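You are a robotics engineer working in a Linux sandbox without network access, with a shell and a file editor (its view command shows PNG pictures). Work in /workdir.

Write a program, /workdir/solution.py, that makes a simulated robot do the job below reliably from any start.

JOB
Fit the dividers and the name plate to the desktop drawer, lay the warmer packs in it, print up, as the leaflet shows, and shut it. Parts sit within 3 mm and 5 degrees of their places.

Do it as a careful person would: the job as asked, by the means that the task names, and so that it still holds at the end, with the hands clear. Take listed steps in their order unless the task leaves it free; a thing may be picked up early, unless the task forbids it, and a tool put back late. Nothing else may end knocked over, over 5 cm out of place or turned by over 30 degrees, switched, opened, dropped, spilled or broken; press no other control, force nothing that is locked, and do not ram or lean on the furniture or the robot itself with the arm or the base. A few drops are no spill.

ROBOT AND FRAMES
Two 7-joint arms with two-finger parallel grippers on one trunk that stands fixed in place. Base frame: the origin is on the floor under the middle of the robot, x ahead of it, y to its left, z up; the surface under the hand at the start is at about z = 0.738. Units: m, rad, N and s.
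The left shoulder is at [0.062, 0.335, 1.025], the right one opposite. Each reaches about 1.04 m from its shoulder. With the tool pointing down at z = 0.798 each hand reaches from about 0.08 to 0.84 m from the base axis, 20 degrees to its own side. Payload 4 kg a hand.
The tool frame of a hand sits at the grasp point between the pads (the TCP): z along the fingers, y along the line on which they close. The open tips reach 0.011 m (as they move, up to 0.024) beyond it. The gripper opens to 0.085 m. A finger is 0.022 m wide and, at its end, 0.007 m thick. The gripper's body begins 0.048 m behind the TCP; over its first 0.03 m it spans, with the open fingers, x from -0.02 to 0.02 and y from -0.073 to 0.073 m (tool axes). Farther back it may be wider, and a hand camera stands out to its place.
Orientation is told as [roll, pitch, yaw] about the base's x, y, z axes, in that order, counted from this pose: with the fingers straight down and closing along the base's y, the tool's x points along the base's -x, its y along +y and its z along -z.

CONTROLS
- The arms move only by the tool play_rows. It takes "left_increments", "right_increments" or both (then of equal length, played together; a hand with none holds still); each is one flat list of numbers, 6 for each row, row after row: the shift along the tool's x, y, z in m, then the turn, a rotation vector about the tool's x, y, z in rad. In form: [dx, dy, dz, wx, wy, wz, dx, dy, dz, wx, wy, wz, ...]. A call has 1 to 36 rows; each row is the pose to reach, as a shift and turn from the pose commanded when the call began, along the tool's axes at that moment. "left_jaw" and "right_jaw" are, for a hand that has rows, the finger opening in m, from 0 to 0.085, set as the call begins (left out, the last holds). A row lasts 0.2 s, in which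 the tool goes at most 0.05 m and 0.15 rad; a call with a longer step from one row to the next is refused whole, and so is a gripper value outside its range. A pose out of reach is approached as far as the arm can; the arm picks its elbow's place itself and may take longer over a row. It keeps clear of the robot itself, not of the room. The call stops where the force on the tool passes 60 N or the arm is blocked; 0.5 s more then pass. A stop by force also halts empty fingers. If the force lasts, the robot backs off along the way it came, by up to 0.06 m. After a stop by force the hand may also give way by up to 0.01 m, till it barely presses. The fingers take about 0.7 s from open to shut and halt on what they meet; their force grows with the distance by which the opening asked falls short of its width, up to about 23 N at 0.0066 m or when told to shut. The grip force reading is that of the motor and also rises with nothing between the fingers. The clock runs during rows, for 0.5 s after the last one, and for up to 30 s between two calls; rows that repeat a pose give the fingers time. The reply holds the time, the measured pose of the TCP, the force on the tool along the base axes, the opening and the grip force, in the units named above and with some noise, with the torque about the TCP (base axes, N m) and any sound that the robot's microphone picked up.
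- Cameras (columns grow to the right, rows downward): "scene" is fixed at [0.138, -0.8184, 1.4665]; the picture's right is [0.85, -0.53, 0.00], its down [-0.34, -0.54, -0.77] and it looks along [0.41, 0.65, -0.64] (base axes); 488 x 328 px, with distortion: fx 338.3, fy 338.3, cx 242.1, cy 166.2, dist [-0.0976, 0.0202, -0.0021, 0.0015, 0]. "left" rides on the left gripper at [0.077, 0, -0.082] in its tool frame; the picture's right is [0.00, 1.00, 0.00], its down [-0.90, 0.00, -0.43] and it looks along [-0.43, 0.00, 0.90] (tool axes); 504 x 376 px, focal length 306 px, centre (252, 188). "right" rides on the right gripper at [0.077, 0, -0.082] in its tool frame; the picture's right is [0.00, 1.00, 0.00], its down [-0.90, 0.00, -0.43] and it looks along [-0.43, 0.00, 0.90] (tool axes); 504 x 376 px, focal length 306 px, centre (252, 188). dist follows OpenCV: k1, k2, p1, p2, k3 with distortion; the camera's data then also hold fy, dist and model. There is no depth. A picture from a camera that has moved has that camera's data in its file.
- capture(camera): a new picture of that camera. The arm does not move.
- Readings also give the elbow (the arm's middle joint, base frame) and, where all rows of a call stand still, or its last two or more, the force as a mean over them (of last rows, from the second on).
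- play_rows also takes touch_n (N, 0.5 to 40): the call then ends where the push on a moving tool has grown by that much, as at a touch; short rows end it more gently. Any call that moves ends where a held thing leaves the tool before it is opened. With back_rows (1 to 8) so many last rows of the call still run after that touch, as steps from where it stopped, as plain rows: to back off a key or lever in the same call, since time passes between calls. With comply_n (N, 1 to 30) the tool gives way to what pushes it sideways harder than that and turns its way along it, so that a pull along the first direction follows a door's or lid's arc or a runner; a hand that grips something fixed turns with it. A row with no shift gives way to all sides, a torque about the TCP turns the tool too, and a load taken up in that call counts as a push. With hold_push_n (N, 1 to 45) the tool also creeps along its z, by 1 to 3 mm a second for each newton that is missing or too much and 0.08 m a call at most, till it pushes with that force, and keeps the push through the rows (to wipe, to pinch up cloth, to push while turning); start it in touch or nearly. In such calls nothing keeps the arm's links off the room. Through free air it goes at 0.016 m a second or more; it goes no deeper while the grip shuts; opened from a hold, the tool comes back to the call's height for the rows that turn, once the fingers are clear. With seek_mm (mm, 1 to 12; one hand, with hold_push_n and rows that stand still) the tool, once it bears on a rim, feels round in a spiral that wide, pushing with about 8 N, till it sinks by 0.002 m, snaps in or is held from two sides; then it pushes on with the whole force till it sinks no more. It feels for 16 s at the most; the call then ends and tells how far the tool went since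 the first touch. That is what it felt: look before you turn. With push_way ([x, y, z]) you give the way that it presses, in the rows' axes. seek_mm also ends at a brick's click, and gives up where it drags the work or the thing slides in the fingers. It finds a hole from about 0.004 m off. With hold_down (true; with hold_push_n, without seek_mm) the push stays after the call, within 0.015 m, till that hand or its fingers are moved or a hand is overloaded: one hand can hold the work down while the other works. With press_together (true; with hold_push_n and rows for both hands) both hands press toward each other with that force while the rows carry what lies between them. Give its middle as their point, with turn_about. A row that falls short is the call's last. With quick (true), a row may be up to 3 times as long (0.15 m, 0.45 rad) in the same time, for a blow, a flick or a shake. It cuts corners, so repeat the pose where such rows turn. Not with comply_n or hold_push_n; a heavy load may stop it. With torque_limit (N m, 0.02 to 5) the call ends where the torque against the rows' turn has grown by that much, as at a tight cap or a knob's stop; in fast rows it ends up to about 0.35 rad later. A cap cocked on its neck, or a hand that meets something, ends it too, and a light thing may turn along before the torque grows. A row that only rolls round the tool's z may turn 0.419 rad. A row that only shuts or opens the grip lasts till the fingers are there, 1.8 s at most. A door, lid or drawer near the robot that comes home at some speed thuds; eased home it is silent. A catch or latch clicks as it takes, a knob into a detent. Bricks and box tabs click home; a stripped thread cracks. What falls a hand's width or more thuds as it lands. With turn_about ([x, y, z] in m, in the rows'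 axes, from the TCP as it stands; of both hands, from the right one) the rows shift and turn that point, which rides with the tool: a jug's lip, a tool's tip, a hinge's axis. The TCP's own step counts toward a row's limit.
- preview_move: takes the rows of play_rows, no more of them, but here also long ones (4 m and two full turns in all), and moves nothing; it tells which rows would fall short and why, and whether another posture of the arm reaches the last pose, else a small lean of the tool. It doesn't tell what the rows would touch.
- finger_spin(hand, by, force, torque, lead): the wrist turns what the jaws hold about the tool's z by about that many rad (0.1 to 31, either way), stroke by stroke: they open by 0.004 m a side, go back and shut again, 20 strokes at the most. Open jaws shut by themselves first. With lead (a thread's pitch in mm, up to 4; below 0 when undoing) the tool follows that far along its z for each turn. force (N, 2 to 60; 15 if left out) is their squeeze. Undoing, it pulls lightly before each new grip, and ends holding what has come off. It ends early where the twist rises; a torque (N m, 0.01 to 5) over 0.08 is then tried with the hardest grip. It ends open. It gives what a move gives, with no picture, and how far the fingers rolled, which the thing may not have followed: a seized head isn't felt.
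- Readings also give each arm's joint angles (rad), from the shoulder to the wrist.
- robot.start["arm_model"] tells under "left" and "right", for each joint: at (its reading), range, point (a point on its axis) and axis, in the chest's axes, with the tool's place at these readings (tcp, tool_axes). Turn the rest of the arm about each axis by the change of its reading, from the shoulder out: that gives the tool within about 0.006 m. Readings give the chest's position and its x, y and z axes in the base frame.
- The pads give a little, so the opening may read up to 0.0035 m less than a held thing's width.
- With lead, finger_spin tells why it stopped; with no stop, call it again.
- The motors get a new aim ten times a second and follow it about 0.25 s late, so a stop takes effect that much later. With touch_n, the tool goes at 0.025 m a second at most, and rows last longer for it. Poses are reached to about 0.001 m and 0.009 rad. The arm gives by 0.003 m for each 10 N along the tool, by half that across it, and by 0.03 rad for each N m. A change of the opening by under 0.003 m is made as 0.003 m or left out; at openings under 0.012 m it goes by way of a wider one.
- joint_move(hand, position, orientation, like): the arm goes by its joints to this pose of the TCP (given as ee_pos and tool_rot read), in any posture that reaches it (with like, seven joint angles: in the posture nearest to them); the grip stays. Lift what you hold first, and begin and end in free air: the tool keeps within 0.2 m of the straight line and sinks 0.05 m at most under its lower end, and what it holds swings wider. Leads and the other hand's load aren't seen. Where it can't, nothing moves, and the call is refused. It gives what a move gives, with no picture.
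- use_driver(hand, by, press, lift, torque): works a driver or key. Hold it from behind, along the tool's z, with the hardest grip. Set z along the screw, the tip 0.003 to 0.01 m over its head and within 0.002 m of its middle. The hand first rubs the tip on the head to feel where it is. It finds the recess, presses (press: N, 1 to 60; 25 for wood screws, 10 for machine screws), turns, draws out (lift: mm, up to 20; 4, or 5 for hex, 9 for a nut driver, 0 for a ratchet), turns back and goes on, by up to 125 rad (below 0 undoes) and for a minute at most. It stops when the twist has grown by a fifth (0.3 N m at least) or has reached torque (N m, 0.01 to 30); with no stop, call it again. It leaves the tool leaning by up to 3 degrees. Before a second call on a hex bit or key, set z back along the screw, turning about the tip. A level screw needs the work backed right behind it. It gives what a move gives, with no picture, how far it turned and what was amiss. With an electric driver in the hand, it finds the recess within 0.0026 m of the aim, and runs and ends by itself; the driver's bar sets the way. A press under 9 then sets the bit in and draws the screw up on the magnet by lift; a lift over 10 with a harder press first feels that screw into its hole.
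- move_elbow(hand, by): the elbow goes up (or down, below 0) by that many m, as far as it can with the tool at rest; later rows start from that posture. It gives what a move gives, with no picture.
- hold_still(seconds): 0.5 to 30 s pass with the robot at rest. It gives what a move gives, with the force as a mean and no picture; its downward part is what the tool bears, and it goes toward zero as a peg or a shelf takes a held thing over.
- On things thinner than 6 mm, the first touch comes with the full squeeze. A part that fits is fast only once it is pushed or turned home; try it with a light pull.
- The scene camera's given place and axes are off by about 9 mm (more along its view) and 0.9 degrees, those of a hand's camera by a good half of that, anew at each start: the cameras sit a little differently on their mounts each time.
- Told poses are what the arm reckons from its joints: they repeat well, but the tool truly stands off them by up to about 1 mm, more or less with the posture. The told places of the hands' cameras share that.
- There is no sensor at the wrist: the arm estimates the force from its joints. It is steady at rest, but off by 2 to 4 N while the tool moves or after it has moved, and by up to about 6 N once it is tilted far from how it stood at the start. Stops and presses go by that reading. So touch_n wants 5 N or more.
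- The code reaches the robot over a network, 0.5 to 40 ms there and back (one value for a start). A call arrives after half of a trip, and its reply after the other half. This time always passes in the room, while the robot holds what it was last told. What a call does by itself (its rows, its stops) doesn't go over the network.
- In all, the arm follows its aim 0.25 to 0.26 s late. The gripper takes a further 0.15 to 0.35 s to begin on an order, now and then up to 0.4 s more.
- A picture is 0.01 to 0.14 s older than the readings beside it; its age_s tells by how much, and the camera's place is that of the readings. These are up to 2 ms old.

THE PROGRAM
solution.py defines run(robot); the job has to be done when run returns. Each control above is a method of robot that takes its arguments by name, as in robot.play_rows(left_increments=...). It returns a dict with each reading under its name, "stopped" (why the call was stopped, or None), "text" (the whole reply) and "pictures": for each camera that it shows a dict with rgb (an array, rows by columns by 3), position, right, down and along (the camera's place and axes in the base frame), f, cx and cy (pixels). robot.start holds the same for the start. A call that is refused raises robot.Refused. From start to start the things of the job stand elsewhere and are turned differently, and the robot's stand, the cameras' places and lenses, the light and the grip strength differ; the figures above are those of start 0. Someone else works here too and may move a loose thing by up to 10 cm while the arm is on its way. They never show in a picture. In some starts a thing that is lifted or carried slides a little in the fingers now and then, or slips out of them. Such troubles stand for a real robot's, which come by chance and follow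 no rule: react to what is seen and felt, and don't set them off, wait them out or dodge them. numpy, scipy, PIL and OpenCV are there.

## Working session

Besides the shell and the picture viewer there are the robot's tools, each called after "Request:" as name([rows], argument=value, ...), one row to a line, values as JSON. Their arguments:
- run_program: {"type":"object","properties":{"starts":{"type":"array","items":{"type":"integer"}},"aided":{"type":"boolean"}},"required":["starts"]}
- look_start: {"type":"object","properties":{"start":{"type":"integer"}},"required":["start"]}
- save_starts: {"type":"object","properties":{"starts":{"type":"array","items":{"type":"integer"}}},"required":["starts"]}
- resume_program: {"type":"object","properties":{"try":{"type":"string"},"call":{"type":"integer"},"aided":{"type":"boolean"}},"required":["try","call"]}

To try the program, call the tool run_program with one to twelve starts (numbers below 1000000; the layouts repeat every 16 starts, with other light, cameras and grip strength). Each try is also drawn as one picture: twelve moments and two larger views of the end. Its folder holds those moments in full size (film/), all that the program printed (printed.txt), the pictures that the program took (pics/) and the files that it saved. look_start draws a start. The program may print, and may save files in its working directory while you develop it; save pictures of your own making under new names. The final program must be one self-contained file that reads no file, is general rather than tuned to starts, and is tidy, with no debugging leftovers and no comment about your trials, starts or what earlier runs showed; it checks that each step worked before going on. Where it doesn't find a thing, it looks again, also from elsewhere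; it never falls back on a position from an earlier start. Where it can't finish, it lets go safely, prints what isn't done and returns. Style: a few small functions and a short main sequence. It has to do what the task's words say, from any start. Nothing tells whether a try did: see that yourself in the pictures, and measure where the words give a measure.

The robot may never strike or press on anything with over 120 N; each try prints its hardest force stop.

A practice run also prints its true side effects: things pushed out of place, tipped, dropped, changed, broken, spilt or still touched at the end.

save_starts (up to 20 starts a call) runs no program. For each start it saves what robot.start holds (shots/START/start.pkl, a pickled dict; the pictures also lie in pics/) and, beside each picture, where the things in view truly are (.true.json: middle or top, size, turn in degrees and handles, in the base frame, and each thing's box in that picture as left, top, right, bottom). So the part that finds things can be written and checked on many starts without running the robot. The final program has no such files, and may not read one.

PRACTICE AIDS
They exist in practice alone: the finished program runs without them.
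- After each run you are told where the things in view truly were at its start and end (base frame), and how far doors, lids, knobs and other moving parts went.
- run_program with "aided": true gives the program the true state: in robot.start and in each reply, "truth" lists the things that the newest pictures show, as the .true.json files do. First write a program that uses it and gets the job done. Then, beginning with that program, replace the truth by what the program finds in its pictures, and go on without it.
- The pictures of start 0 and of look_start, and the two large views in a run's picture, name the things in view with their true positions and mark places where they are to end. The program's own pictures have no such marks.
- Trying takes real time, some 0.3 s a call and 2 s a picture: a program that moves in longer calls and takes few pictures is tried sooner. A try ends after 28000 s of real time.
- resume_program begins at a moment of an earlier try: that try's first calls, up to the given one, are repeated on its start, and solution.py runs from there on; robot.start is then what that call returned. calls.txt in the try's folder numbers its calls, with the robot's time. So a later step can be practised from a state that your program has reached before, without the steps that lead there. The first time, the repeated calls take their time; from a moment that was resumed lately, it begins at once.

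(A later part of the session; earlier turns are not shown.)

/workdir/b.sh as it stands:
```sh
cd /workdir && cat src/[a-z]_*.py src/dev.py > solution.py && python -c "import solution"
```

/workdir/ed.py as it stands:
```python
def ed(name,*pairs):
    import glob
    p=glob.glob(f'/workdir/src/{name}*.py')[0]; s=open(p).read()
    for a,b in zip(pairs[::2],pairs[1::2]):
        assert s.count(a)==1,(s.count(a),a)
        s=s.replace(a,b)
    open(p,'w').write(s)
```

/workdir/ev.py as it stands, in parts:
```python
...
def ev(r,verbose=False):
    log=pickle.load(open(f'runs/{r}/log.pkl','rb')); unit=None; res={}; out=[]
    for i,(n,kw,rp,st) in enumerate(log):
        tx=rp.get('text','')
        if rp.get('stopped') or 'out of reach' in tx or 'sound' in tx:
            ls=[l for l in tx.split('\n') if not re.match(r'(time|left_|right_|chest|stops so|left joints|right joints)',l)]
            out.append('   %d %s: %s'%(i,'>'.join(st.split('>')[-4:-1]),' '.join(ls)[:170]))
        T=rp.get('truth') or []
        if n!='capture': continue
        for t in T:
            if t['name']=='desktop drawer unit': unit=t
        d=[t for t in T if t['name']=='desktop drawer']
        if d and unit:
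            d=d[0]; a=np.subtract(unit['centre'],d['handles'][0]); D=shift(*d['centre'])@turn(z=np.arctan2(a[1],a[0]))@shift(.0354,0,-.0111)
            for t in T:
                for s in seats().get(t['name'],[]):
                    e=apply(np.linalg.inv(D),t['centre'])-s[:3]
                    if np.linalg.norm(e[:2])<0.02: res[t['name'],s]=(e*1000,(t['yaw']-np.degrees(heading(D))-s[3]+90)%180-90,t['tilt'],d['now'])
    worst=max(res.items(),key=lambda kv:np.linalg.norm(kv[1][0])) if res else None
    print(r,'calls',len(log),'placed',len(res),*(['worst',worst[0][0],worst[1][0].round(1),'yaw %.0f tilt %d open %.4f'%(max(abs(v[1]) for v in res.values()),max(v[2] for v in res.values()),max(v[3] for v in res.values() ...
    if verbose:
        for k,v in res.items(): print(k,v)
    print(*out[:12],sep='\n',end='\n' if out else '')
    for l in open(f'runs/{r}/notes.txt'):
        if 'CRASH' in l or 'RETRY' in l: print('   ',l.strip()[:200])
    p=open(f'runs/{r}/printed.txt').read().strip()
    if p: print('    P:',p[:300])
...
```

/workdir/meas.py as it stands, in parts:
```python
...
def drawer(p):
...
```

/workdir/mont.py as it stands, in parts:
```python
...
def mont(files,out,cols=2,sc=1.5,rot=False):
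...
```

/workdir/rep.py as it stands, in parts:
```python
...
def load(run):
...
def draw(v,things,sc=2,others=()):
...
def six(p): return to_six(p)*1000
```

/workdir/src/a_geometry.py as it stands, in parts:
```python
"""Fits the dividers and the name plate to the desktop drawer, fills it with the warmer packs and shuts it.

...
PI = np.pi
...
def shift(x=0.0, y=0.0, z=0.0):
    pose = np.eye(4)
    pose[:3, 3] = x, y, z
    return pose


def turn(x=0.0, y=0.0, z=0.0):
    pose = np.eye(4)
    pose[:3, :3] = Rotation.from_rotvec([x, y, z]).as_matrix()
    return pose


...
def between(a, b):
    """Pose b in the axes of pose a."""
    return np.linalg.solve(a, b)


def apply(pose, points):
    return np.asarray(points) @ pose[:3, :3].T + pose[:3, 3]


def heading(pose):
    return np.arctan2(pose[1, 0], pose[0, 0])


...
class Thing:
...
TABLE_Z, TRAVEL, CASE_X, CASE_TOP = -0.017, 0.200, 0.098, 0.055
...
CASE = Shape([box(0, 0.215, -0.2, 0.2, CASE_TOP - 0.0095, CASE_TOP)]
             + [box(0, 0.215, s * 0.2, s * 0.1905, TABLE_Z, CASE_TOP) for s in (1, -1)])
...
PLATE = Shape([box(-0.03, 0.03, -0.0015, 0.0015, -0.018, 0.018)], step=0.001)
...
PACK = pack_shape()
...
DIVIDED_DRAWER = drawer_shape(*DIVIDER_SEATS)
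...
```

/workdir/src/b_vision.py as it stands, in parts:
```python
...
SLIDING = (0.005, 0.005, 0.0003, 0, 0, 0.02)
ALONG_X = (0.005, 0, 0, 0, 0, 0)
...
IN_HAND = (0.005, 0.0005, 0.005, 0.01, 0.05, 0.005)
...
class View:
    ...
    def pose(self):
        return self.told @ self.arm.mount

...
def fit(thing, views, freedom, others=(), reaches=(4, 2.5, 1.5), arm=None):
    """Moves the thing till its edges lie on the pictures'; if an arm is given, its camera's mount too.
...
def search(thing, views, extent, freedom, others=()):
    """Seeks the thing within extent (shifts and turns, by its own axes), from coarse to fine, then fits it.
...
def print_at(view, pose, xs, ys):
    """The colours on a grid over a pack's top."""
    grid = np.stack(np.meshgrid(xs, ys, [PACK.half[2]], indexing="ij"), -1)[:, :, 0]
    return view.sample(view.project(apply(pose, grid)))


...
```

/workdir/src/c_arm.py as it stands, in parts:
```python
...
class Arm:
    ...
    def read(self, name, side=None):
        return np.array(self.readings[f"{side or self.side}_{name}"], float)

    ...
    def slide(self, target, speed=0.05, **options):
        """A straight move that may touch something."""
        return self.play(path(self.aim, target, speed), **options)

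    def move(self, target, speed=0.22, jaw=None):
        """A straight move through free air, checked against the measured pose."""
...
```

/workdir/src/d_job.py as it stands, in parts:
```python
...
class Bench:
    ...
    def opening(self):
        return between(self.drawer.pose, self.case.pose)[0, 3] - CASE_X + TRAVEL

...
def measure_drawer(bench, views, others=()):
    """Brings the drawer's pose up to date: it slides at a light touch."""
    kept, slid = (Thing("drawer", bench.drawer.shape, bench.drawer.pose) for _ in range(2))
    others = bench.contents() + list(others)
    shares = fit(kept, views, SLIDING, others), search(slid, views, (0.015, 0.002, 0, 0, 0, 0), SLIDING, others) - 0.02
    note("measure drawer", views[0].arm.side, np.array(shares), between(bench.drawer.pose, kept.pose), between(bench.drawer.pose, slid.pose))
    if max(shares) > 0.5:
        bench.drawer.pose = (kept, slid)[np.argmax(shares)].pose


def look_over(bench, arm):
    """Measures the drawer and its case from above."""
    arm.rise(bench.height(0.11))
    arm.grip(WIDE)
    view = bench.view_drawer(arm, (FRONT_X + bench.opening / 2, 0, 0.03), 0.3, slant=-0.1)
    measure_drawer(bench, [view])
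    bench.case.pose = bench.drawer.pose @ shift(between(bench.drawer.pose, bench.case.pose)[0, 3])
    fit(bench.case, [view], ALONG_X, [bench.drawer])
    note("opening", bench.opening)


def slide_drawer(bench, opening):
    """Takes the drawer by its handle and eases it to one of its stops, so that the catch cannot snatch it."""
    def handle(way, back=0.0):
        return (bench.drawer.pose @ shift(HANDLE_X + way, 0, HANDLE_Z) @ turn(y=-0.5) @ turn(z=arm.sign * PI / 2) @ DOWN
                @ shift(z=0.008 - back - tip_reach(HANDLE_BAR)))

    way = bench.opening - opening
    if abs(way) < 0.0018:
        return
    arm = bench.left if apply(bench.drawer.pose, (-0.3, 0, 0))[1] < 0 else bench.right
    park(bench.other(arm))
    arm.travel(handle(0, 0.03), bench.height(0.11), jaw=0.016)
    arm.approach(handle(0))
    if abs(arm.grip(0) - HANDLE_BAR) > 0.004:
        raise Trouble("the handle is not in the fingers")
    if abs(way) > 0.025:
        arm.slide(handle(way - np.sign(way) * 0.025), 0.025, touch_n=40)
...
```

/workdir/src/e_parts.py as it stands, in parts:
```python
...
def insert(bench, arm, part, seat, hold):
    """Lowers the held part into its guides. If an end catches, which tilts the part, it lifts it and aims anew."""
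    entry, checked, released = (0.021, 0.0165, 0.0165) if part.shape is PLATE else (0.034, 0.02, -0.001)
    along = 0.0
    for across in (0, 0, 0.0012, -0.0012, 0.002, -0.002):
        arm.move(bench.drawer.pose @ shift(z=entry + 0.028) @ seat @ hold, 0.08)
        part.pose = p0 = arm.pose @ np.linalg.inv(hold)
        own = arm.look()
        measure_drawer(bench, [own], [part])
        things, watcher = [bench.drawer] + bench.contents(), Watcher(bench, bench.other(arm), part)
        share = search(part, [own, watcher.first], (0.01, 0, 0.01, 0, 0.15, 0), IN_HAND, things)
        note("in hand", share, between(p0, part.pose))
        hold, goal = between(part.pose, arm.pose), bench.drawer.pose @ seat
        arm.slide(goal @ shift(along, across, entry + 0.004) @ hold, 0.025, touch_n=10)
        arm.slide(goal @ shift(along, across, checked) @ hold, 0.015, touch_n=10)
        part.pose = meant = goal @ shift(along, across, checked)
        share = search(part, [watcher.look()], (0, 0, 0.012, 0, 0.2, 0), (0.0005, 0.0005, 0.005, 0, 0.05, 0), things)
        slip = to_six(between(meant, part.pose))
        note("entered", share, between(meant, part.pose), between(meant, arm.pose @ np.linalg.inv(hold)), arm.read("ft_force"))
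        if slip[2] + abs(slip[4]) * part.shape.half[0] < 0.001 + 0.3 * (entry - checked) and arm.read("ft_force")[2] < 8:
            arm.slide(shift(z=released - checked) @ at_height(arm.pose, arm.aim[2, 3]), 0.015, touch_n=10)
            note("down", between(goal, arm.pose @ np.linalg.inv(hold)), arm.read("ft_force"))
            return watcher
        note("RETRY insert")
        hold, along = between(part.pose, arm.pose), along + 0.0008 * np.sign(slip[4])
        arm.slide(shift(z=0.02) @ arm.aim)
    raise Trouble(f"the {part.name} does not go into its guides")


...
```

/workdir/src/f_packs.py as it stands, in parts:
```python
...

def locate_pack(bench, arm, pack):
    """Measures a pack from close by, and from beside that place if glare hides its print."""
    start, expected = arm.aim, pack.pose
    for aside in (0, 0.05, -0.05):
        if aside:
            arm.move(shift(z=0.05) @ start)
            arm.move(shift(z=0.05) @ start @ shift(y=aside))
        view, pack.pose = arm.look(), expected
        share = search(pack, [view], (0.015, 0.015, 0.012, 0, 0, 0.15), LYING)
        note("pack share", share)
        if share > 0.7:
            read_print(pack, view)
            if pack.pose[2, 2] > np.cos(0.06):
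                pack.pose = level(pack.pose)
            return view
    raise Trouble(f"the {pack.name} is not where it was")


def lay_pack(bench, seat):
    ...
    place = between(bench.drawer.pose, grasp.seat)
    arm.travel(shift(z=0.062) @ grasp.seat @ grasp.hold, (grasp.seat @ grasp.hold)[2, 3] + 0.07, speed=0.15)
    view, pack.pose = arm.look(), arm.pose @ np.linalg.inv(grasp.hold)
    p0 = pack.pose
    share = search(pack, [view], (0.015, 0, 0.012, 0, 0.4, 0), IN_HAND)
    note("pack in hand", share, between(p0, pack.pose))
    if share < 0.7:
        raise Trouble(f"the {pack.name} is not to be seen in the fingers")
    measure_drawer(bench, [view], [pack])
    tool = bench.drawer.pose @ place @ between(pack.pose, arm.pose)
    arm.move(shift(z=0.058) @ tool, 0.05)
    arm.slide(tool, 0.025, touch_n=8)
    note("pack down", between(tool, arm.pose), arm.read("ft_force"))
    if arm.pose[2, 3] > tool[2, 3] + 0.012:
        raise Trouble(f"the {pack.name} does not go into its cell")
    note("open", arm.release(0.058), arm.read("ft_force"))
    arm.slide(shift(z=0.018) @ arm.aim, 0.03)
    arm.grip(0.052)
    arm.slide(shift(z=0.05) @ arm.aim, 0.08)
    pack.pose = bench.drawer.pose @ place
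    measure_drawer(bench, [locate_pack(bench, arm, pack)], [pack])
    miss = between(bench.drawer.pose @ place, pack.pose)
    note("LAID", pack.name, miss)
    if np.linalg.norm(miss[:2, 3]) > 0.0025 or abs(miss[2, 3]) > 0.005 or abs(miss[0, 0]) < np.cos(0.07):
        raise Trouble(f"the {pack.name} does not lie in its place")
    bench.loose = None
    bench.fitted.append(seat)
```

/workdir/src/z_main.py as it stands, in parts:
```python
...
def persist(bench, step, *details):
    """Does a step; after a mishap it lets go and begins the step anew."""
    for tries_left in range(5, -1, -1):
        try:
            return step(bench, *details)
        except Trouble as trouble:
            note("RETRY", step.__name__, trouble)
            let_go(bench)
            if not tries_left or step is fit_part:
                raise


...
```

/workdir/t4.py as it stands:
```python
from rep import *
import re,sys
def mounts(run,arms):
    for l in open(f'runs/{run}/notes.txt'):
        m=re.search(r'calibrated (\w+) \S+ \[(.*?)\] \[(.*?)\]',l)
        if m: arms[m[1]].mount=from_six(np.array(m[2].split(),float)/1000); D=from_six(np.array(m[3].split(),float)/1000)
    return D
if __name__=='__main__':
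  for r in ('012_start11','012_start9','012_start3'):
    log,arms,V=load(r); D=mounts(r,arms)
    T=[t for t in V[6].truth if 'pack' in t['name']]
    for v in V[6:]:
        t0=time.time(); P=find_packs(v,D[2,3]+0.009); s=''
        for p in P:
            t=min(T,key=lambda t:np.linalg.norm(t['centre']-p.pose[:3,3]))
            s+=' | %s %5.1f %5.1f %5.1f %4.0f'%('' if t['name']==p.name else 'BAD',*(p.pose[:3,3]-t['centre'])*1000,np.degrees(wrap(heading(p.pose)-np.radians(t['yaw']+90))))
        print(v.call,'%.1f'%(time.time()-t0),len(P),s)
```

View /workdir/my/b1.png

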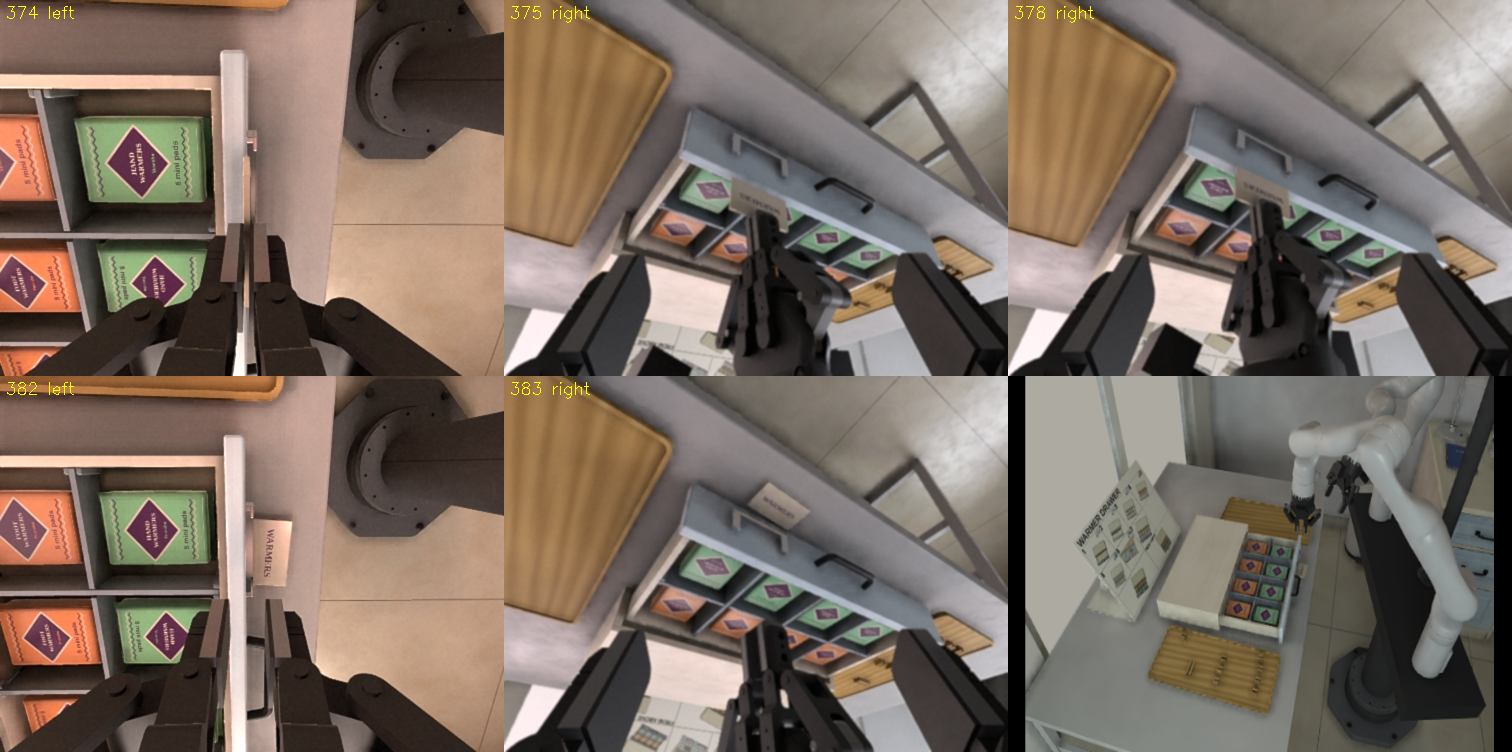

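```bash
cd /workdir && cat > t21.py <<'E'
from t4 import *
r='018_start10'
log,arms,V=load(r); D=mounts(r,arms)
def true_drawer(T,unit):
    d=[t for t in T if t['name']=='desktop drawer'][0]; a=np.subtract(unit['centre'],d['handles'][0]); return shift(*d['centre'])@turn(z=np.arctan2(a[1],a[0]))@shift(.0354,0,-.0111)
unit=[t for t in V[0].truth if t['name']=='desktop drawer unit'][0]
ims=[]
for v in V:
    if v.call in (195,202,218,225):
        Dt=true_drawer(v.truth,unit); d=Thing('d',DIVIDED_DRAWER,Dt); case=Thing('c',CASE,Dt@shift(CASE_X))
        P=[Thing('p',PACK,shift(*t['centre'])@turn(z=np.radians(t['yaw']+90))) for t in v.truth if 'pack' in t['name'] and 'tray' not in t['name']]
        for dx in (0,0.001,-0.002,-0.004):
            d.pose=Dt@shift(dx); s=fit(d,[v],SLIDING,[case]+P); print(v.call,dx,round(s,3),six(between(Dt,d.pose)))
        d.pose=Dt;fit(d,[v],SLIDING,[case]+P)
        ims.append(draw(v,[d],1.6,[case]+P))
mont(ims,'my/b2.png',2,1)
E
python t21.py
```

```text
195 0 0.893 [ 0.81 -0.11  0.47  0.    0.    6.36]
195 0.001 0.846 [1.27 0.2  0.52 0.   0.   1.08]
195 -0.002 0.905 [ 0.81 -0.11  0.47  0.    0.    6.35]
195 -0.004 0.614 [-4.54 -0.13  0.48  0.    0.    5.67]
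202 0 0.892 [0.84 0.23 0.68 0.   0.   6.75]
202 0.001 0.892 [0.84 0.23 0.68 0.   0.   6.72]
202 -0.002 0.895 [0.83 0.24 0.67 0.   0.   6.51]
202 -0.004 0.701 [-2.08  0.31  0.76  0.    0.    5.15]
218 0 0.83 [ 1.94  0.84  0.62  0.    0.   -4.5 ]
218 0.001 0.789 [ 1.94  0.83  0.59  0.    0.   -4.2 ]
218 -0.002 0.764 [0.55 0.46 0.53 0.   0.   1.39]
218 -0.004 0.714 [-1.61  0.74  0.53  0.    0.   -2.77]
225 0 0.733 [ 0.47  0.6   0.71  0.    0.   -0.02]
225 0.001 0.734 [0.48 0.6  0.72 0.   0.   0.03]
225 -0.002 0.72 [0.34 0.54 0.64 0.   0.   0.91]
225 -0.004 0.574 [-3.02  1.02  0.66  0.    0.   -6.82]
```

View /workdir/my/b2.png

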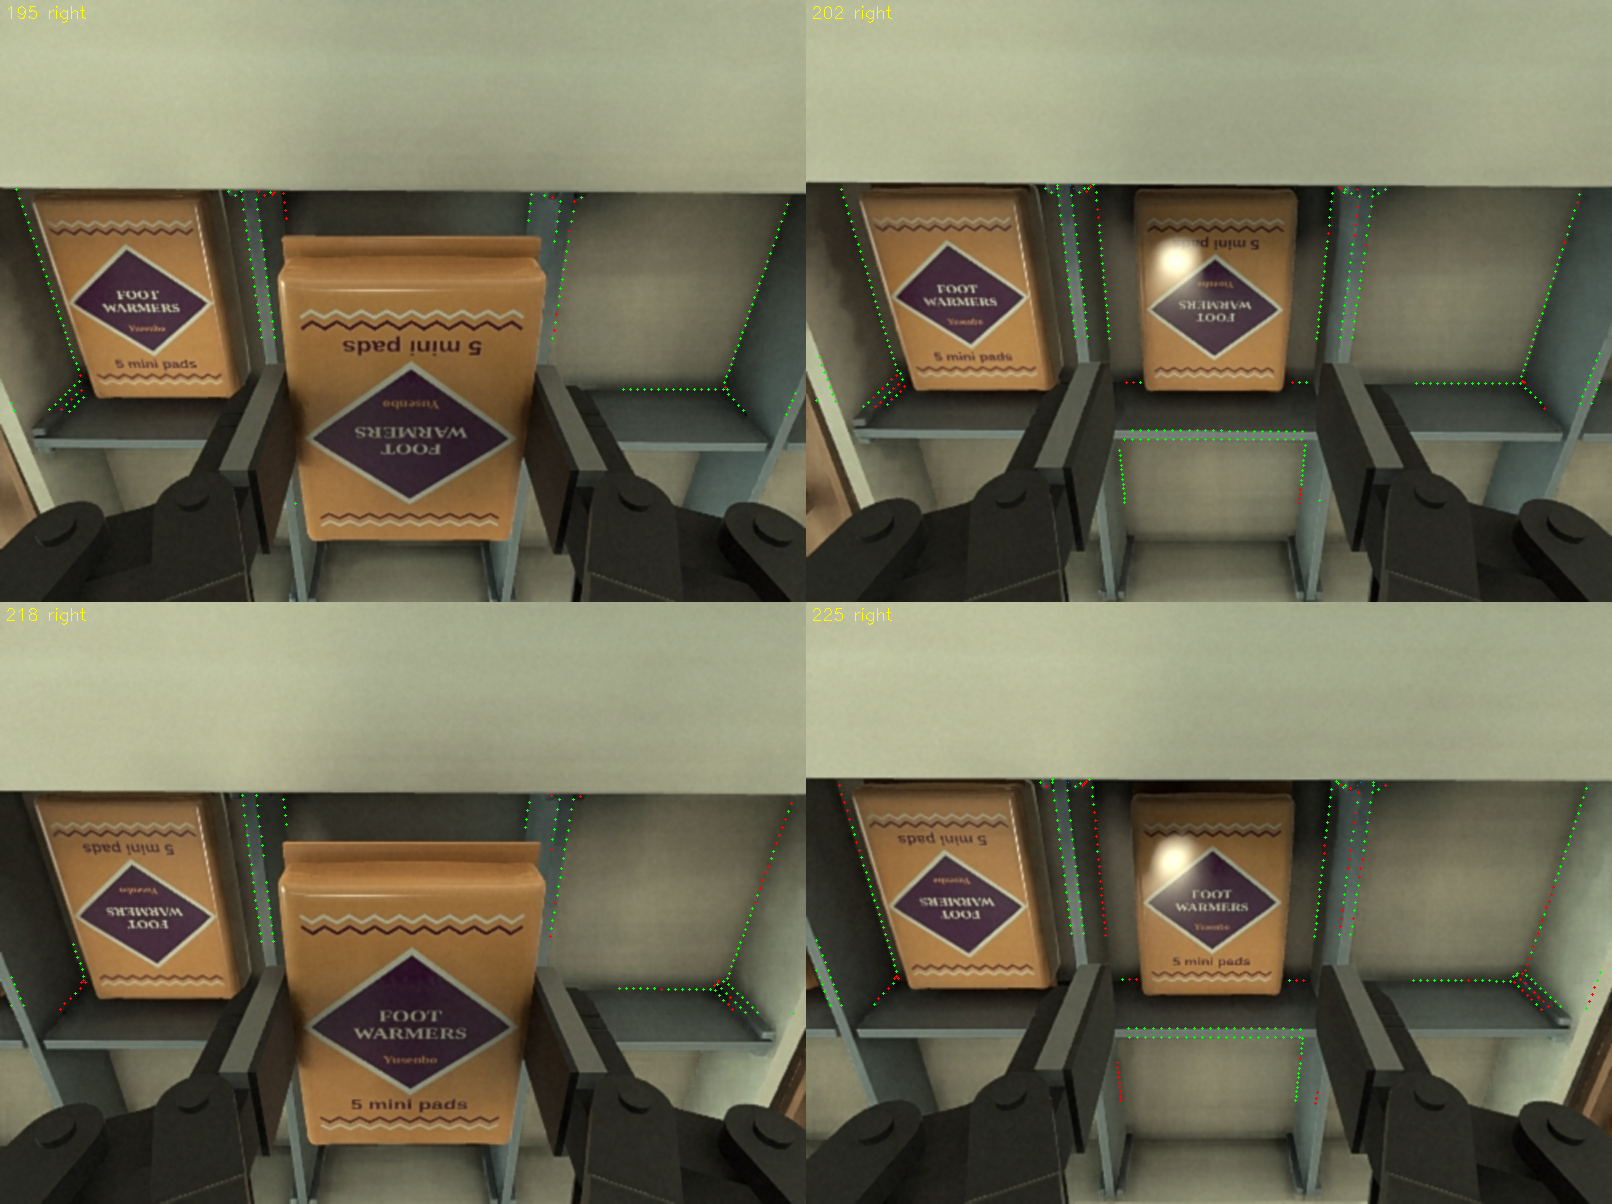

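```bash
cd /workdir && cat >> t4.py <<'E'
def true_drawer(T,unit):
    d=[t for t in T if t['name']=='desktop drawer']
    if not d: return None
    d=d[0]; a=np.subtract(unit['centre'],d['handles'][0]); return shift(*d['centre'])@turn(z=np.arctan2(a[1],a[0]))@shift(.0354,0,-.0111)
def unit_of(V): return [t for v in V for t in v.truth if t['name']=='desktop drawer unit'][0]
E
cat > t22.py <<'E'
from t4 import *
import os
from multiprocessing import Pool
def one(r):
    log,arms,V=load(r); D=mounts(r,arms); unit=unit_of(V); out=[]; far=None
    for v in V:
        Dt=true_drawer(v.truth,unit)
        if Dt is None: continue
        case=Thing('c',CASE,Dt@shift(CASE_X))
        P=[Thing('p',PACK,shift(*t['centre'])@turn(z=np.radians(t['yaw']+90))) for t in v.truth if 'pack' in t['name'] and 'tray' not in t['name']]
        if 'check_cells' in v.stack:
            d=Thing('d',DIVIDED_DRAWER,Dt); fit(d,[v],(0.005,0.005,0.002,0,0,0.02),[case]); far=d.pose@np.linalg.inv(Dt)
        if 'seek_pack' in v.stack:
            d=Thing('d',DIVIDED_DRAWER,far@Dt); s=fit(d,[v],ALONG_X,[case]+P); seekx=six(between(far@Dt,d.pose))[0]
        if v.stack.endswith('lay_pack>look'):
            t=min(P,key=lambda p:np.linalg.norm(p.pose[:3,3]-v.tool['right'][:3,3])); best=None
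            for f in (0,PI):
                p=Thing('p',PACK,t.pose@turn(z=f)); s=search(p,[v],(0.006,0,0.005,0,0.1,0),IN_HAND)
                e=np.linalg.norm(p.pose[:3,3]-t.pose[:3,3])
                if best is None or e<best[0]: best=(e,p)
            p=best[1]; R=Dt[:3,:3].T
            e1=R@(p.pose[:3,3]-t.pose[:3,3])*1000; c=t.pose[:3,3]-[0,0,0.06]
            e2=R@(apply(far,c)-c)*1000
            d=Thing('d',DIVIDED_DRAWER,far@Dt); fit(d,[v],SLIDING,[case]+P); e3=R@(apply(d.pose@np.linalg.inv(Dt),c)-c)*1000
            out.append(np.r_[e1,(e1-e2)[:2],(e1-e3)[:2],seekx,apply(np.linalg.inv(Dt),c)[0]*1000])
    return r,np.array(out)
rs=[r for r in sorted(os.listdir('runs')) if r[:3] in('015','018')]
A=[]
for r,o in Pool(6).map(one,rs):
    if len(o): print(r,len(o),o.mean(0)[:8],o.std(0)[3:8]); A.append(o)
A=np.vstack(A)
for m in (A[:,-1]>0,A[:,-1]<0): print(A[m].mean(0),A[m].std(0),abs(A[m]).max(0),sep='\n')
E
nproc; python t22.py
```

```text
2multiprocessing.pool.RemoteTraceback: 
"""
Traceback (most recent call last):
  File "/workdir/t22.py", line 5, in one
    log,arms,V=load(r); D=mounts(r,arms); unit=unit_of(V); out=[]; far=None
                          ~~~~~~^^^^^^^^
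  File "/workdir/t4.py", line 7, in mounts
    return D
           ^
UnboundLocalError: cannot access local variable 'D' where it is not associated with a value
"""

The above exception was the direct cause of the following exception:

Traceback (most recent call last):
  File "/workdir/t22.py", line 29, in <module>
    for r,o in Pool(6).map(one,rs):
               ~~~~~~~~~~~^^^^^^^^
UnboundLocalError: cannot access local variable 'D' where it is not associated with a value
```

```bash
cd /workdir && ls runs | tr '\n' ' '; sed -i "s/if r\[:3\] in('015','018')/if r[:3] in('013','014','015','018') and 'pack in hand' in open(f'runs\/{r}\/notes.txt').read()/; s/Pool(6)/Pool(2)/" t22.py; time python t22.py
```

```text
002_start1 003_start7 005_start4 006_start7 007_start7 008_start0 008_start15 008_start8 008_start9 009_start7 010_start7 011_start11 011_start3 011_start9 012_start11 012_start3 012_start9 013_start7 014_start0 014_start1 014_start2 014_start3 014_start4 014_start5 014_start6 014_start8 015_start7 016_start7 017_start7 018_start10 018_start11 018_start12 018_start13 018_start14 018_start15 018_start4 018_start9 multiprocessing.pool.RemoteTraceback: 
"""
Traceback (most recent call last):
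  File "/workdir/t22.py", line 14, in one
    d=Thing('d',DIVIDED_DRAWER,far@Dt); s=fit(d,[v],ALONG_X,[case]+P); seekx=six(between(far@Dt,d.pose))[0]
                               ~~~^~~
ValueError: matmul: Input operand 0 does not have enough dimensions (has 0, gufunc core with signature (n?,k),(k,m?)->(n?,m?) requires 1)
"""

The above exception was the direct cause of the following exception:

Traceback (most recent call last):
  File "/workdir/t22.py", line 29, in <module>
    for r,o in Pool(2).map(one,rs):
               ~~~~~~~~~~~^^^^^^^^
ValueError: matmul: Input operand 0 does not have enough dimensions (has 0, gufunc core with signature (n?,k),(k,m?)->(n?,m?) requires 1)

real	0m5.646s
user	0m9.470s
sys	0m1.032s
```

```bash
cd /workdir && sed -i "s/if 'check_cells' in v.stack:/if 'look_over' in v.stack and v.arm.side=='right':/; s/        if 'seek_pack' in v.stack:/        if far is None: continue\n        if 'seek_pack' in v.stack:/" t22.py; time python t22.py
```

```text
multiprocessing.pool.RemoteTraceback: 
"""
Traceback (most recent call last):
  File "/workdir/t22.py", line 26, in one
    out.append(np.r_[e1,(e1-e2)[:2],(e1-e3)[:2],seekx,apply(np.linalg.inv(Dt),c)[0]*1000])
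                                                ^^^^^
UnboundLocalError: cannot access local variable 'seekx' where it is not associated with a value
"""

The above exception was the direct cause of the following exception:

Traceback (most recent call last):
  File "/workdir/t22.py", line 30, in <module>
    for r,o in Pool(2).map(one,rs):
               ~~~~~~~~~~~^^^^^^^^
UnboundLocalError: cannot access local variable 'seekx' where it is not associated with a value

real	0m7.095s
user	0m11.975s
sys	0m1.600s
```

```bash
cd /workdir && python - <<'E'
s=open('t22.py').read()
s=s.replace("        Dt=true_drawer(v.truth,unit)\n        if Dt is None: continue\n","        x=true_drawer(v.truth,unit)\n        if x is not None: Dt=x\n").replace("far=None\n","far=None; Dt=np.eye(4)\n")
open('t22.py','w').write(s)
E
time python t22.py
```

```text
018_start10 3 [ 0.13 -0.54 -0.23 -0.41 -1.26 -0.51 -0.85 -1.62] [0.46 0.21 1.06 0.27 0.13]
018_start11 4 [-0.39  0.1   0.7  -0.69 -0.02 -0.72 -0.2   0.01] [0.54 0.22 0.62 0.35 0.15]
018_start12 8 [ 0.09  0.1  -0.7  -0.58  0.16 -0.55  0.16  0.89] [0.49 0.41 0.73 0.37 0.12]
018_start13 6 [ 1.26  0.01  1.25  1.32  0.69  0.8   0.05 -0.02] [0.32 0.32 2.07 0.27 0.14]
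018_start15 8 [ 0.33 -0.17  0.43  0.58 -1.11  0.15 -0.79 -0.96] [0.48 0.37 0.69 0.43 0.09]
018_start4 8 [-0.76  0.11 -0.49 -0.87 -1.42 -1.16 -1.02 -0.66] [0.52 0.24 0.82 0.33 1.13]
018_start9 1 [-0.28 -1.02  0.63  0.07 -1.59 -0.1  -0.87 -1.14] [0. 0. 0. 0. 0.]
[ 0.11 -0.02  0.22 -0.07 -0.42 -0.35 -0.38 -0.32 48.33]
[0.75 0.39 0.81 0.93 0.94 1.29 0.57 0.97 0.79]
[ 1.58  1.02  1.72  1.47  1.79  3.71  1.43  2.32 49.57]
[  0.05  -0.11  -0.07  -0.08  -0.72  -0.26  -0.57  -0.3  -48.29]
[0.72 0.35 0.89 0.9  0.72 1.19 0.62 0.87 0.73]
[ 1.69  0.78  1.71  1.85  1.73  3.71  1.45  1.18 49.47]
real	0m26.520s
user	0m49.444s
sys	0m2.203s
```

```bash
cd /workdir && cat > t23.py <<'E'
from t4 import *
for r in ('018_start15','018_start12'):
  log,arms,V=load(r); D=mounts(r,arms); unit=unit_of(V)
  for v in V:
    x=true_drawer(v.truth,unit)
    if x is not None: Dt=x
    if v.call>370:
        for t in v.truth:
            if t['name']=='name plate': print(v.call,v.arm.side,apply(np.linalg.inv(Dt),t['centre'])*1000,t['tilt'],t['yaw']-np.degrees(heading(Dt)),apply(np.linalg.inv(Dt),v.tool['left'][:3,3])*1000,apply(np.linalg.inv(Dt),v.tool['right'][:3,3])*1000)
E
python t23.py
```

```text
374 left [-115.56 -119.24   79.1 ] 2 90.62699485989154 [-116.32 -116.55  114.9 ] [-217.19 -187.3   211.5 ]
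375 right [-115.56 -119.24   79.1 ] 2 90.62699485989154 [-116.32 -116.55  114.9 ] [-217.19 -187.3   211.5 ]
378 right [-115.41 -120.16   70.1 ] 2 89.58735409512731 [-114.27 -116.8   106.4 ] [-216.11 -187.91  215.5 ]
382 left [-135.12 -106.49  -14.9 ] 90 85.62699485989154 [-116.34 -115.62  151.4 ] [-217.19 -187.3   211.5 ]
383 right [-135.12 -106.49  -14.9 ] 90 85.62699485989154 [-116.34 -115.62  151.4 ] [-217.19 -187.3   211.5 ]
371 left [115.23 368.98   7.1 ] 0 -88.17945236184772 [114.54 369.49  61.8 ] [-216.6  -187.71  210.1 ]
380 left [-114.87 -119.39   75.1 ] 1 89.82054763815228 [-115.47 -119.28  112.4 ] [-216.6  -187.71  210.1 ]
381 right [-114.87 -119.39   76.1 ] 1 89.82054763815228 [-115.47 -119.28  112.4 ] [-216.6  -187.71  210.1 ]
384 right [-116.87 -119.35   43.1 ] 0 89.82054763815228 [-116.17 -119.16   80.2 ] [-216.6  -187.71  210.1 ]
388 left [-116.87 -119.35   27.1 ] 0 89.82054763815228 [-115.86 -118.67  130.3 ] [-216.7  -187.61  210.1 ]
389 right [-116.87 -119.35   27.1 ] 0 89.82054763815228 [-115.86 -118.67  130.3 ] [-216.7  -187.61  210.1 ]
410 right [-117.   -120.28   27.1 ] 0 89.77242116786546 [-291.22  398.57  261.1 ] [-167.72    0.33  219.3 ]
```

View /workdir/runs/018_start15/film/11_623s.png

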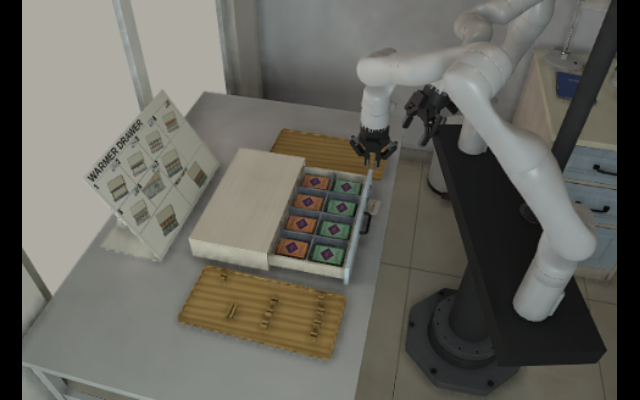

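```bash
cd /workdir && python - <<'E'
from ed import ed
ed('e_','''    along = 0.0
    for across in (0, 0, 0.0012, -0.0012, 0.002, -0.002):
        arm.move(bench.drawer.pose @ shift(z=entry + 0.028) @ seat @ hold, 0.08)''','''    along, clear_of_front = 0.0, 0.005 * (part.shape is PLATE)
    for across in (0, 0, 0.0012, -0.0012, 0.002, -0.002):
        arm.move(bench.drawer.pose @ shift(-clear_of_front, 0, entry + 0.028) @ seat @ hold, 0.08)''',
'''        arm.slide(goal @ shift(along, across, entry + 0.004) @ hold, 0.025, touch_n=10)
        arm.slide(goal @ shift(along, across, checked) @ hold, 0.015, touch_n=10)
''','''        free = all(arm.slide(goal @ shift(along, across, z) @ hold, 0.02, touch_n=10) for z in (entry + 0.004, checked))
''','''        if slip[2] + abs(slip[4]) * part.shape.half[0] < 0.001 + 0.3 * (entry - checked) and arm.read("ft_force")[2] < 8:''',
'''        if free and slip[2] + abs(slip[4]) * part.shape.half[0] < 0.001 + 0.3 * (entry - checked):''')
ed('f_','''    measure_drawer(bench, [view], [pack])
''','','''    measure_drawer(bench, [locate_pack(bench, arm, pack)], [pack])
''','''    locate_pack(bench, arm, pack)
    look_over(bench, arm, [pack])
''','''            return view
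''','''            return
''')
ed('d_','def look_over(bench, arm):','def look_over(bench, arm, others=()):','    measure_drawer(bench, [view])\n','    measure_drawer(bench, [view], others)\n',
'''    if abs(way) < 0.0018:
        return''','''    if abs(way) < 0.0018:
        return''',
'''        return between(self.drawer.pose, self.case.pose)[0, 3] - CASE_X + TRAVEL''','''        return np.clip(between(self.drawer.pose, self.case.pose)[0, 3] - CASE_X + TRAVEL, 0, TRAVEL)''',
'SLIDING, others) - 0.02','SLIDING, others) - 0.05')
ed('z_','if not tries_left or step is fit_part:','if not tries_left or step is fit_part and tries_left < 5:')
E
sh b.sh; python -c "import solution"
```

```text
(no output)
```

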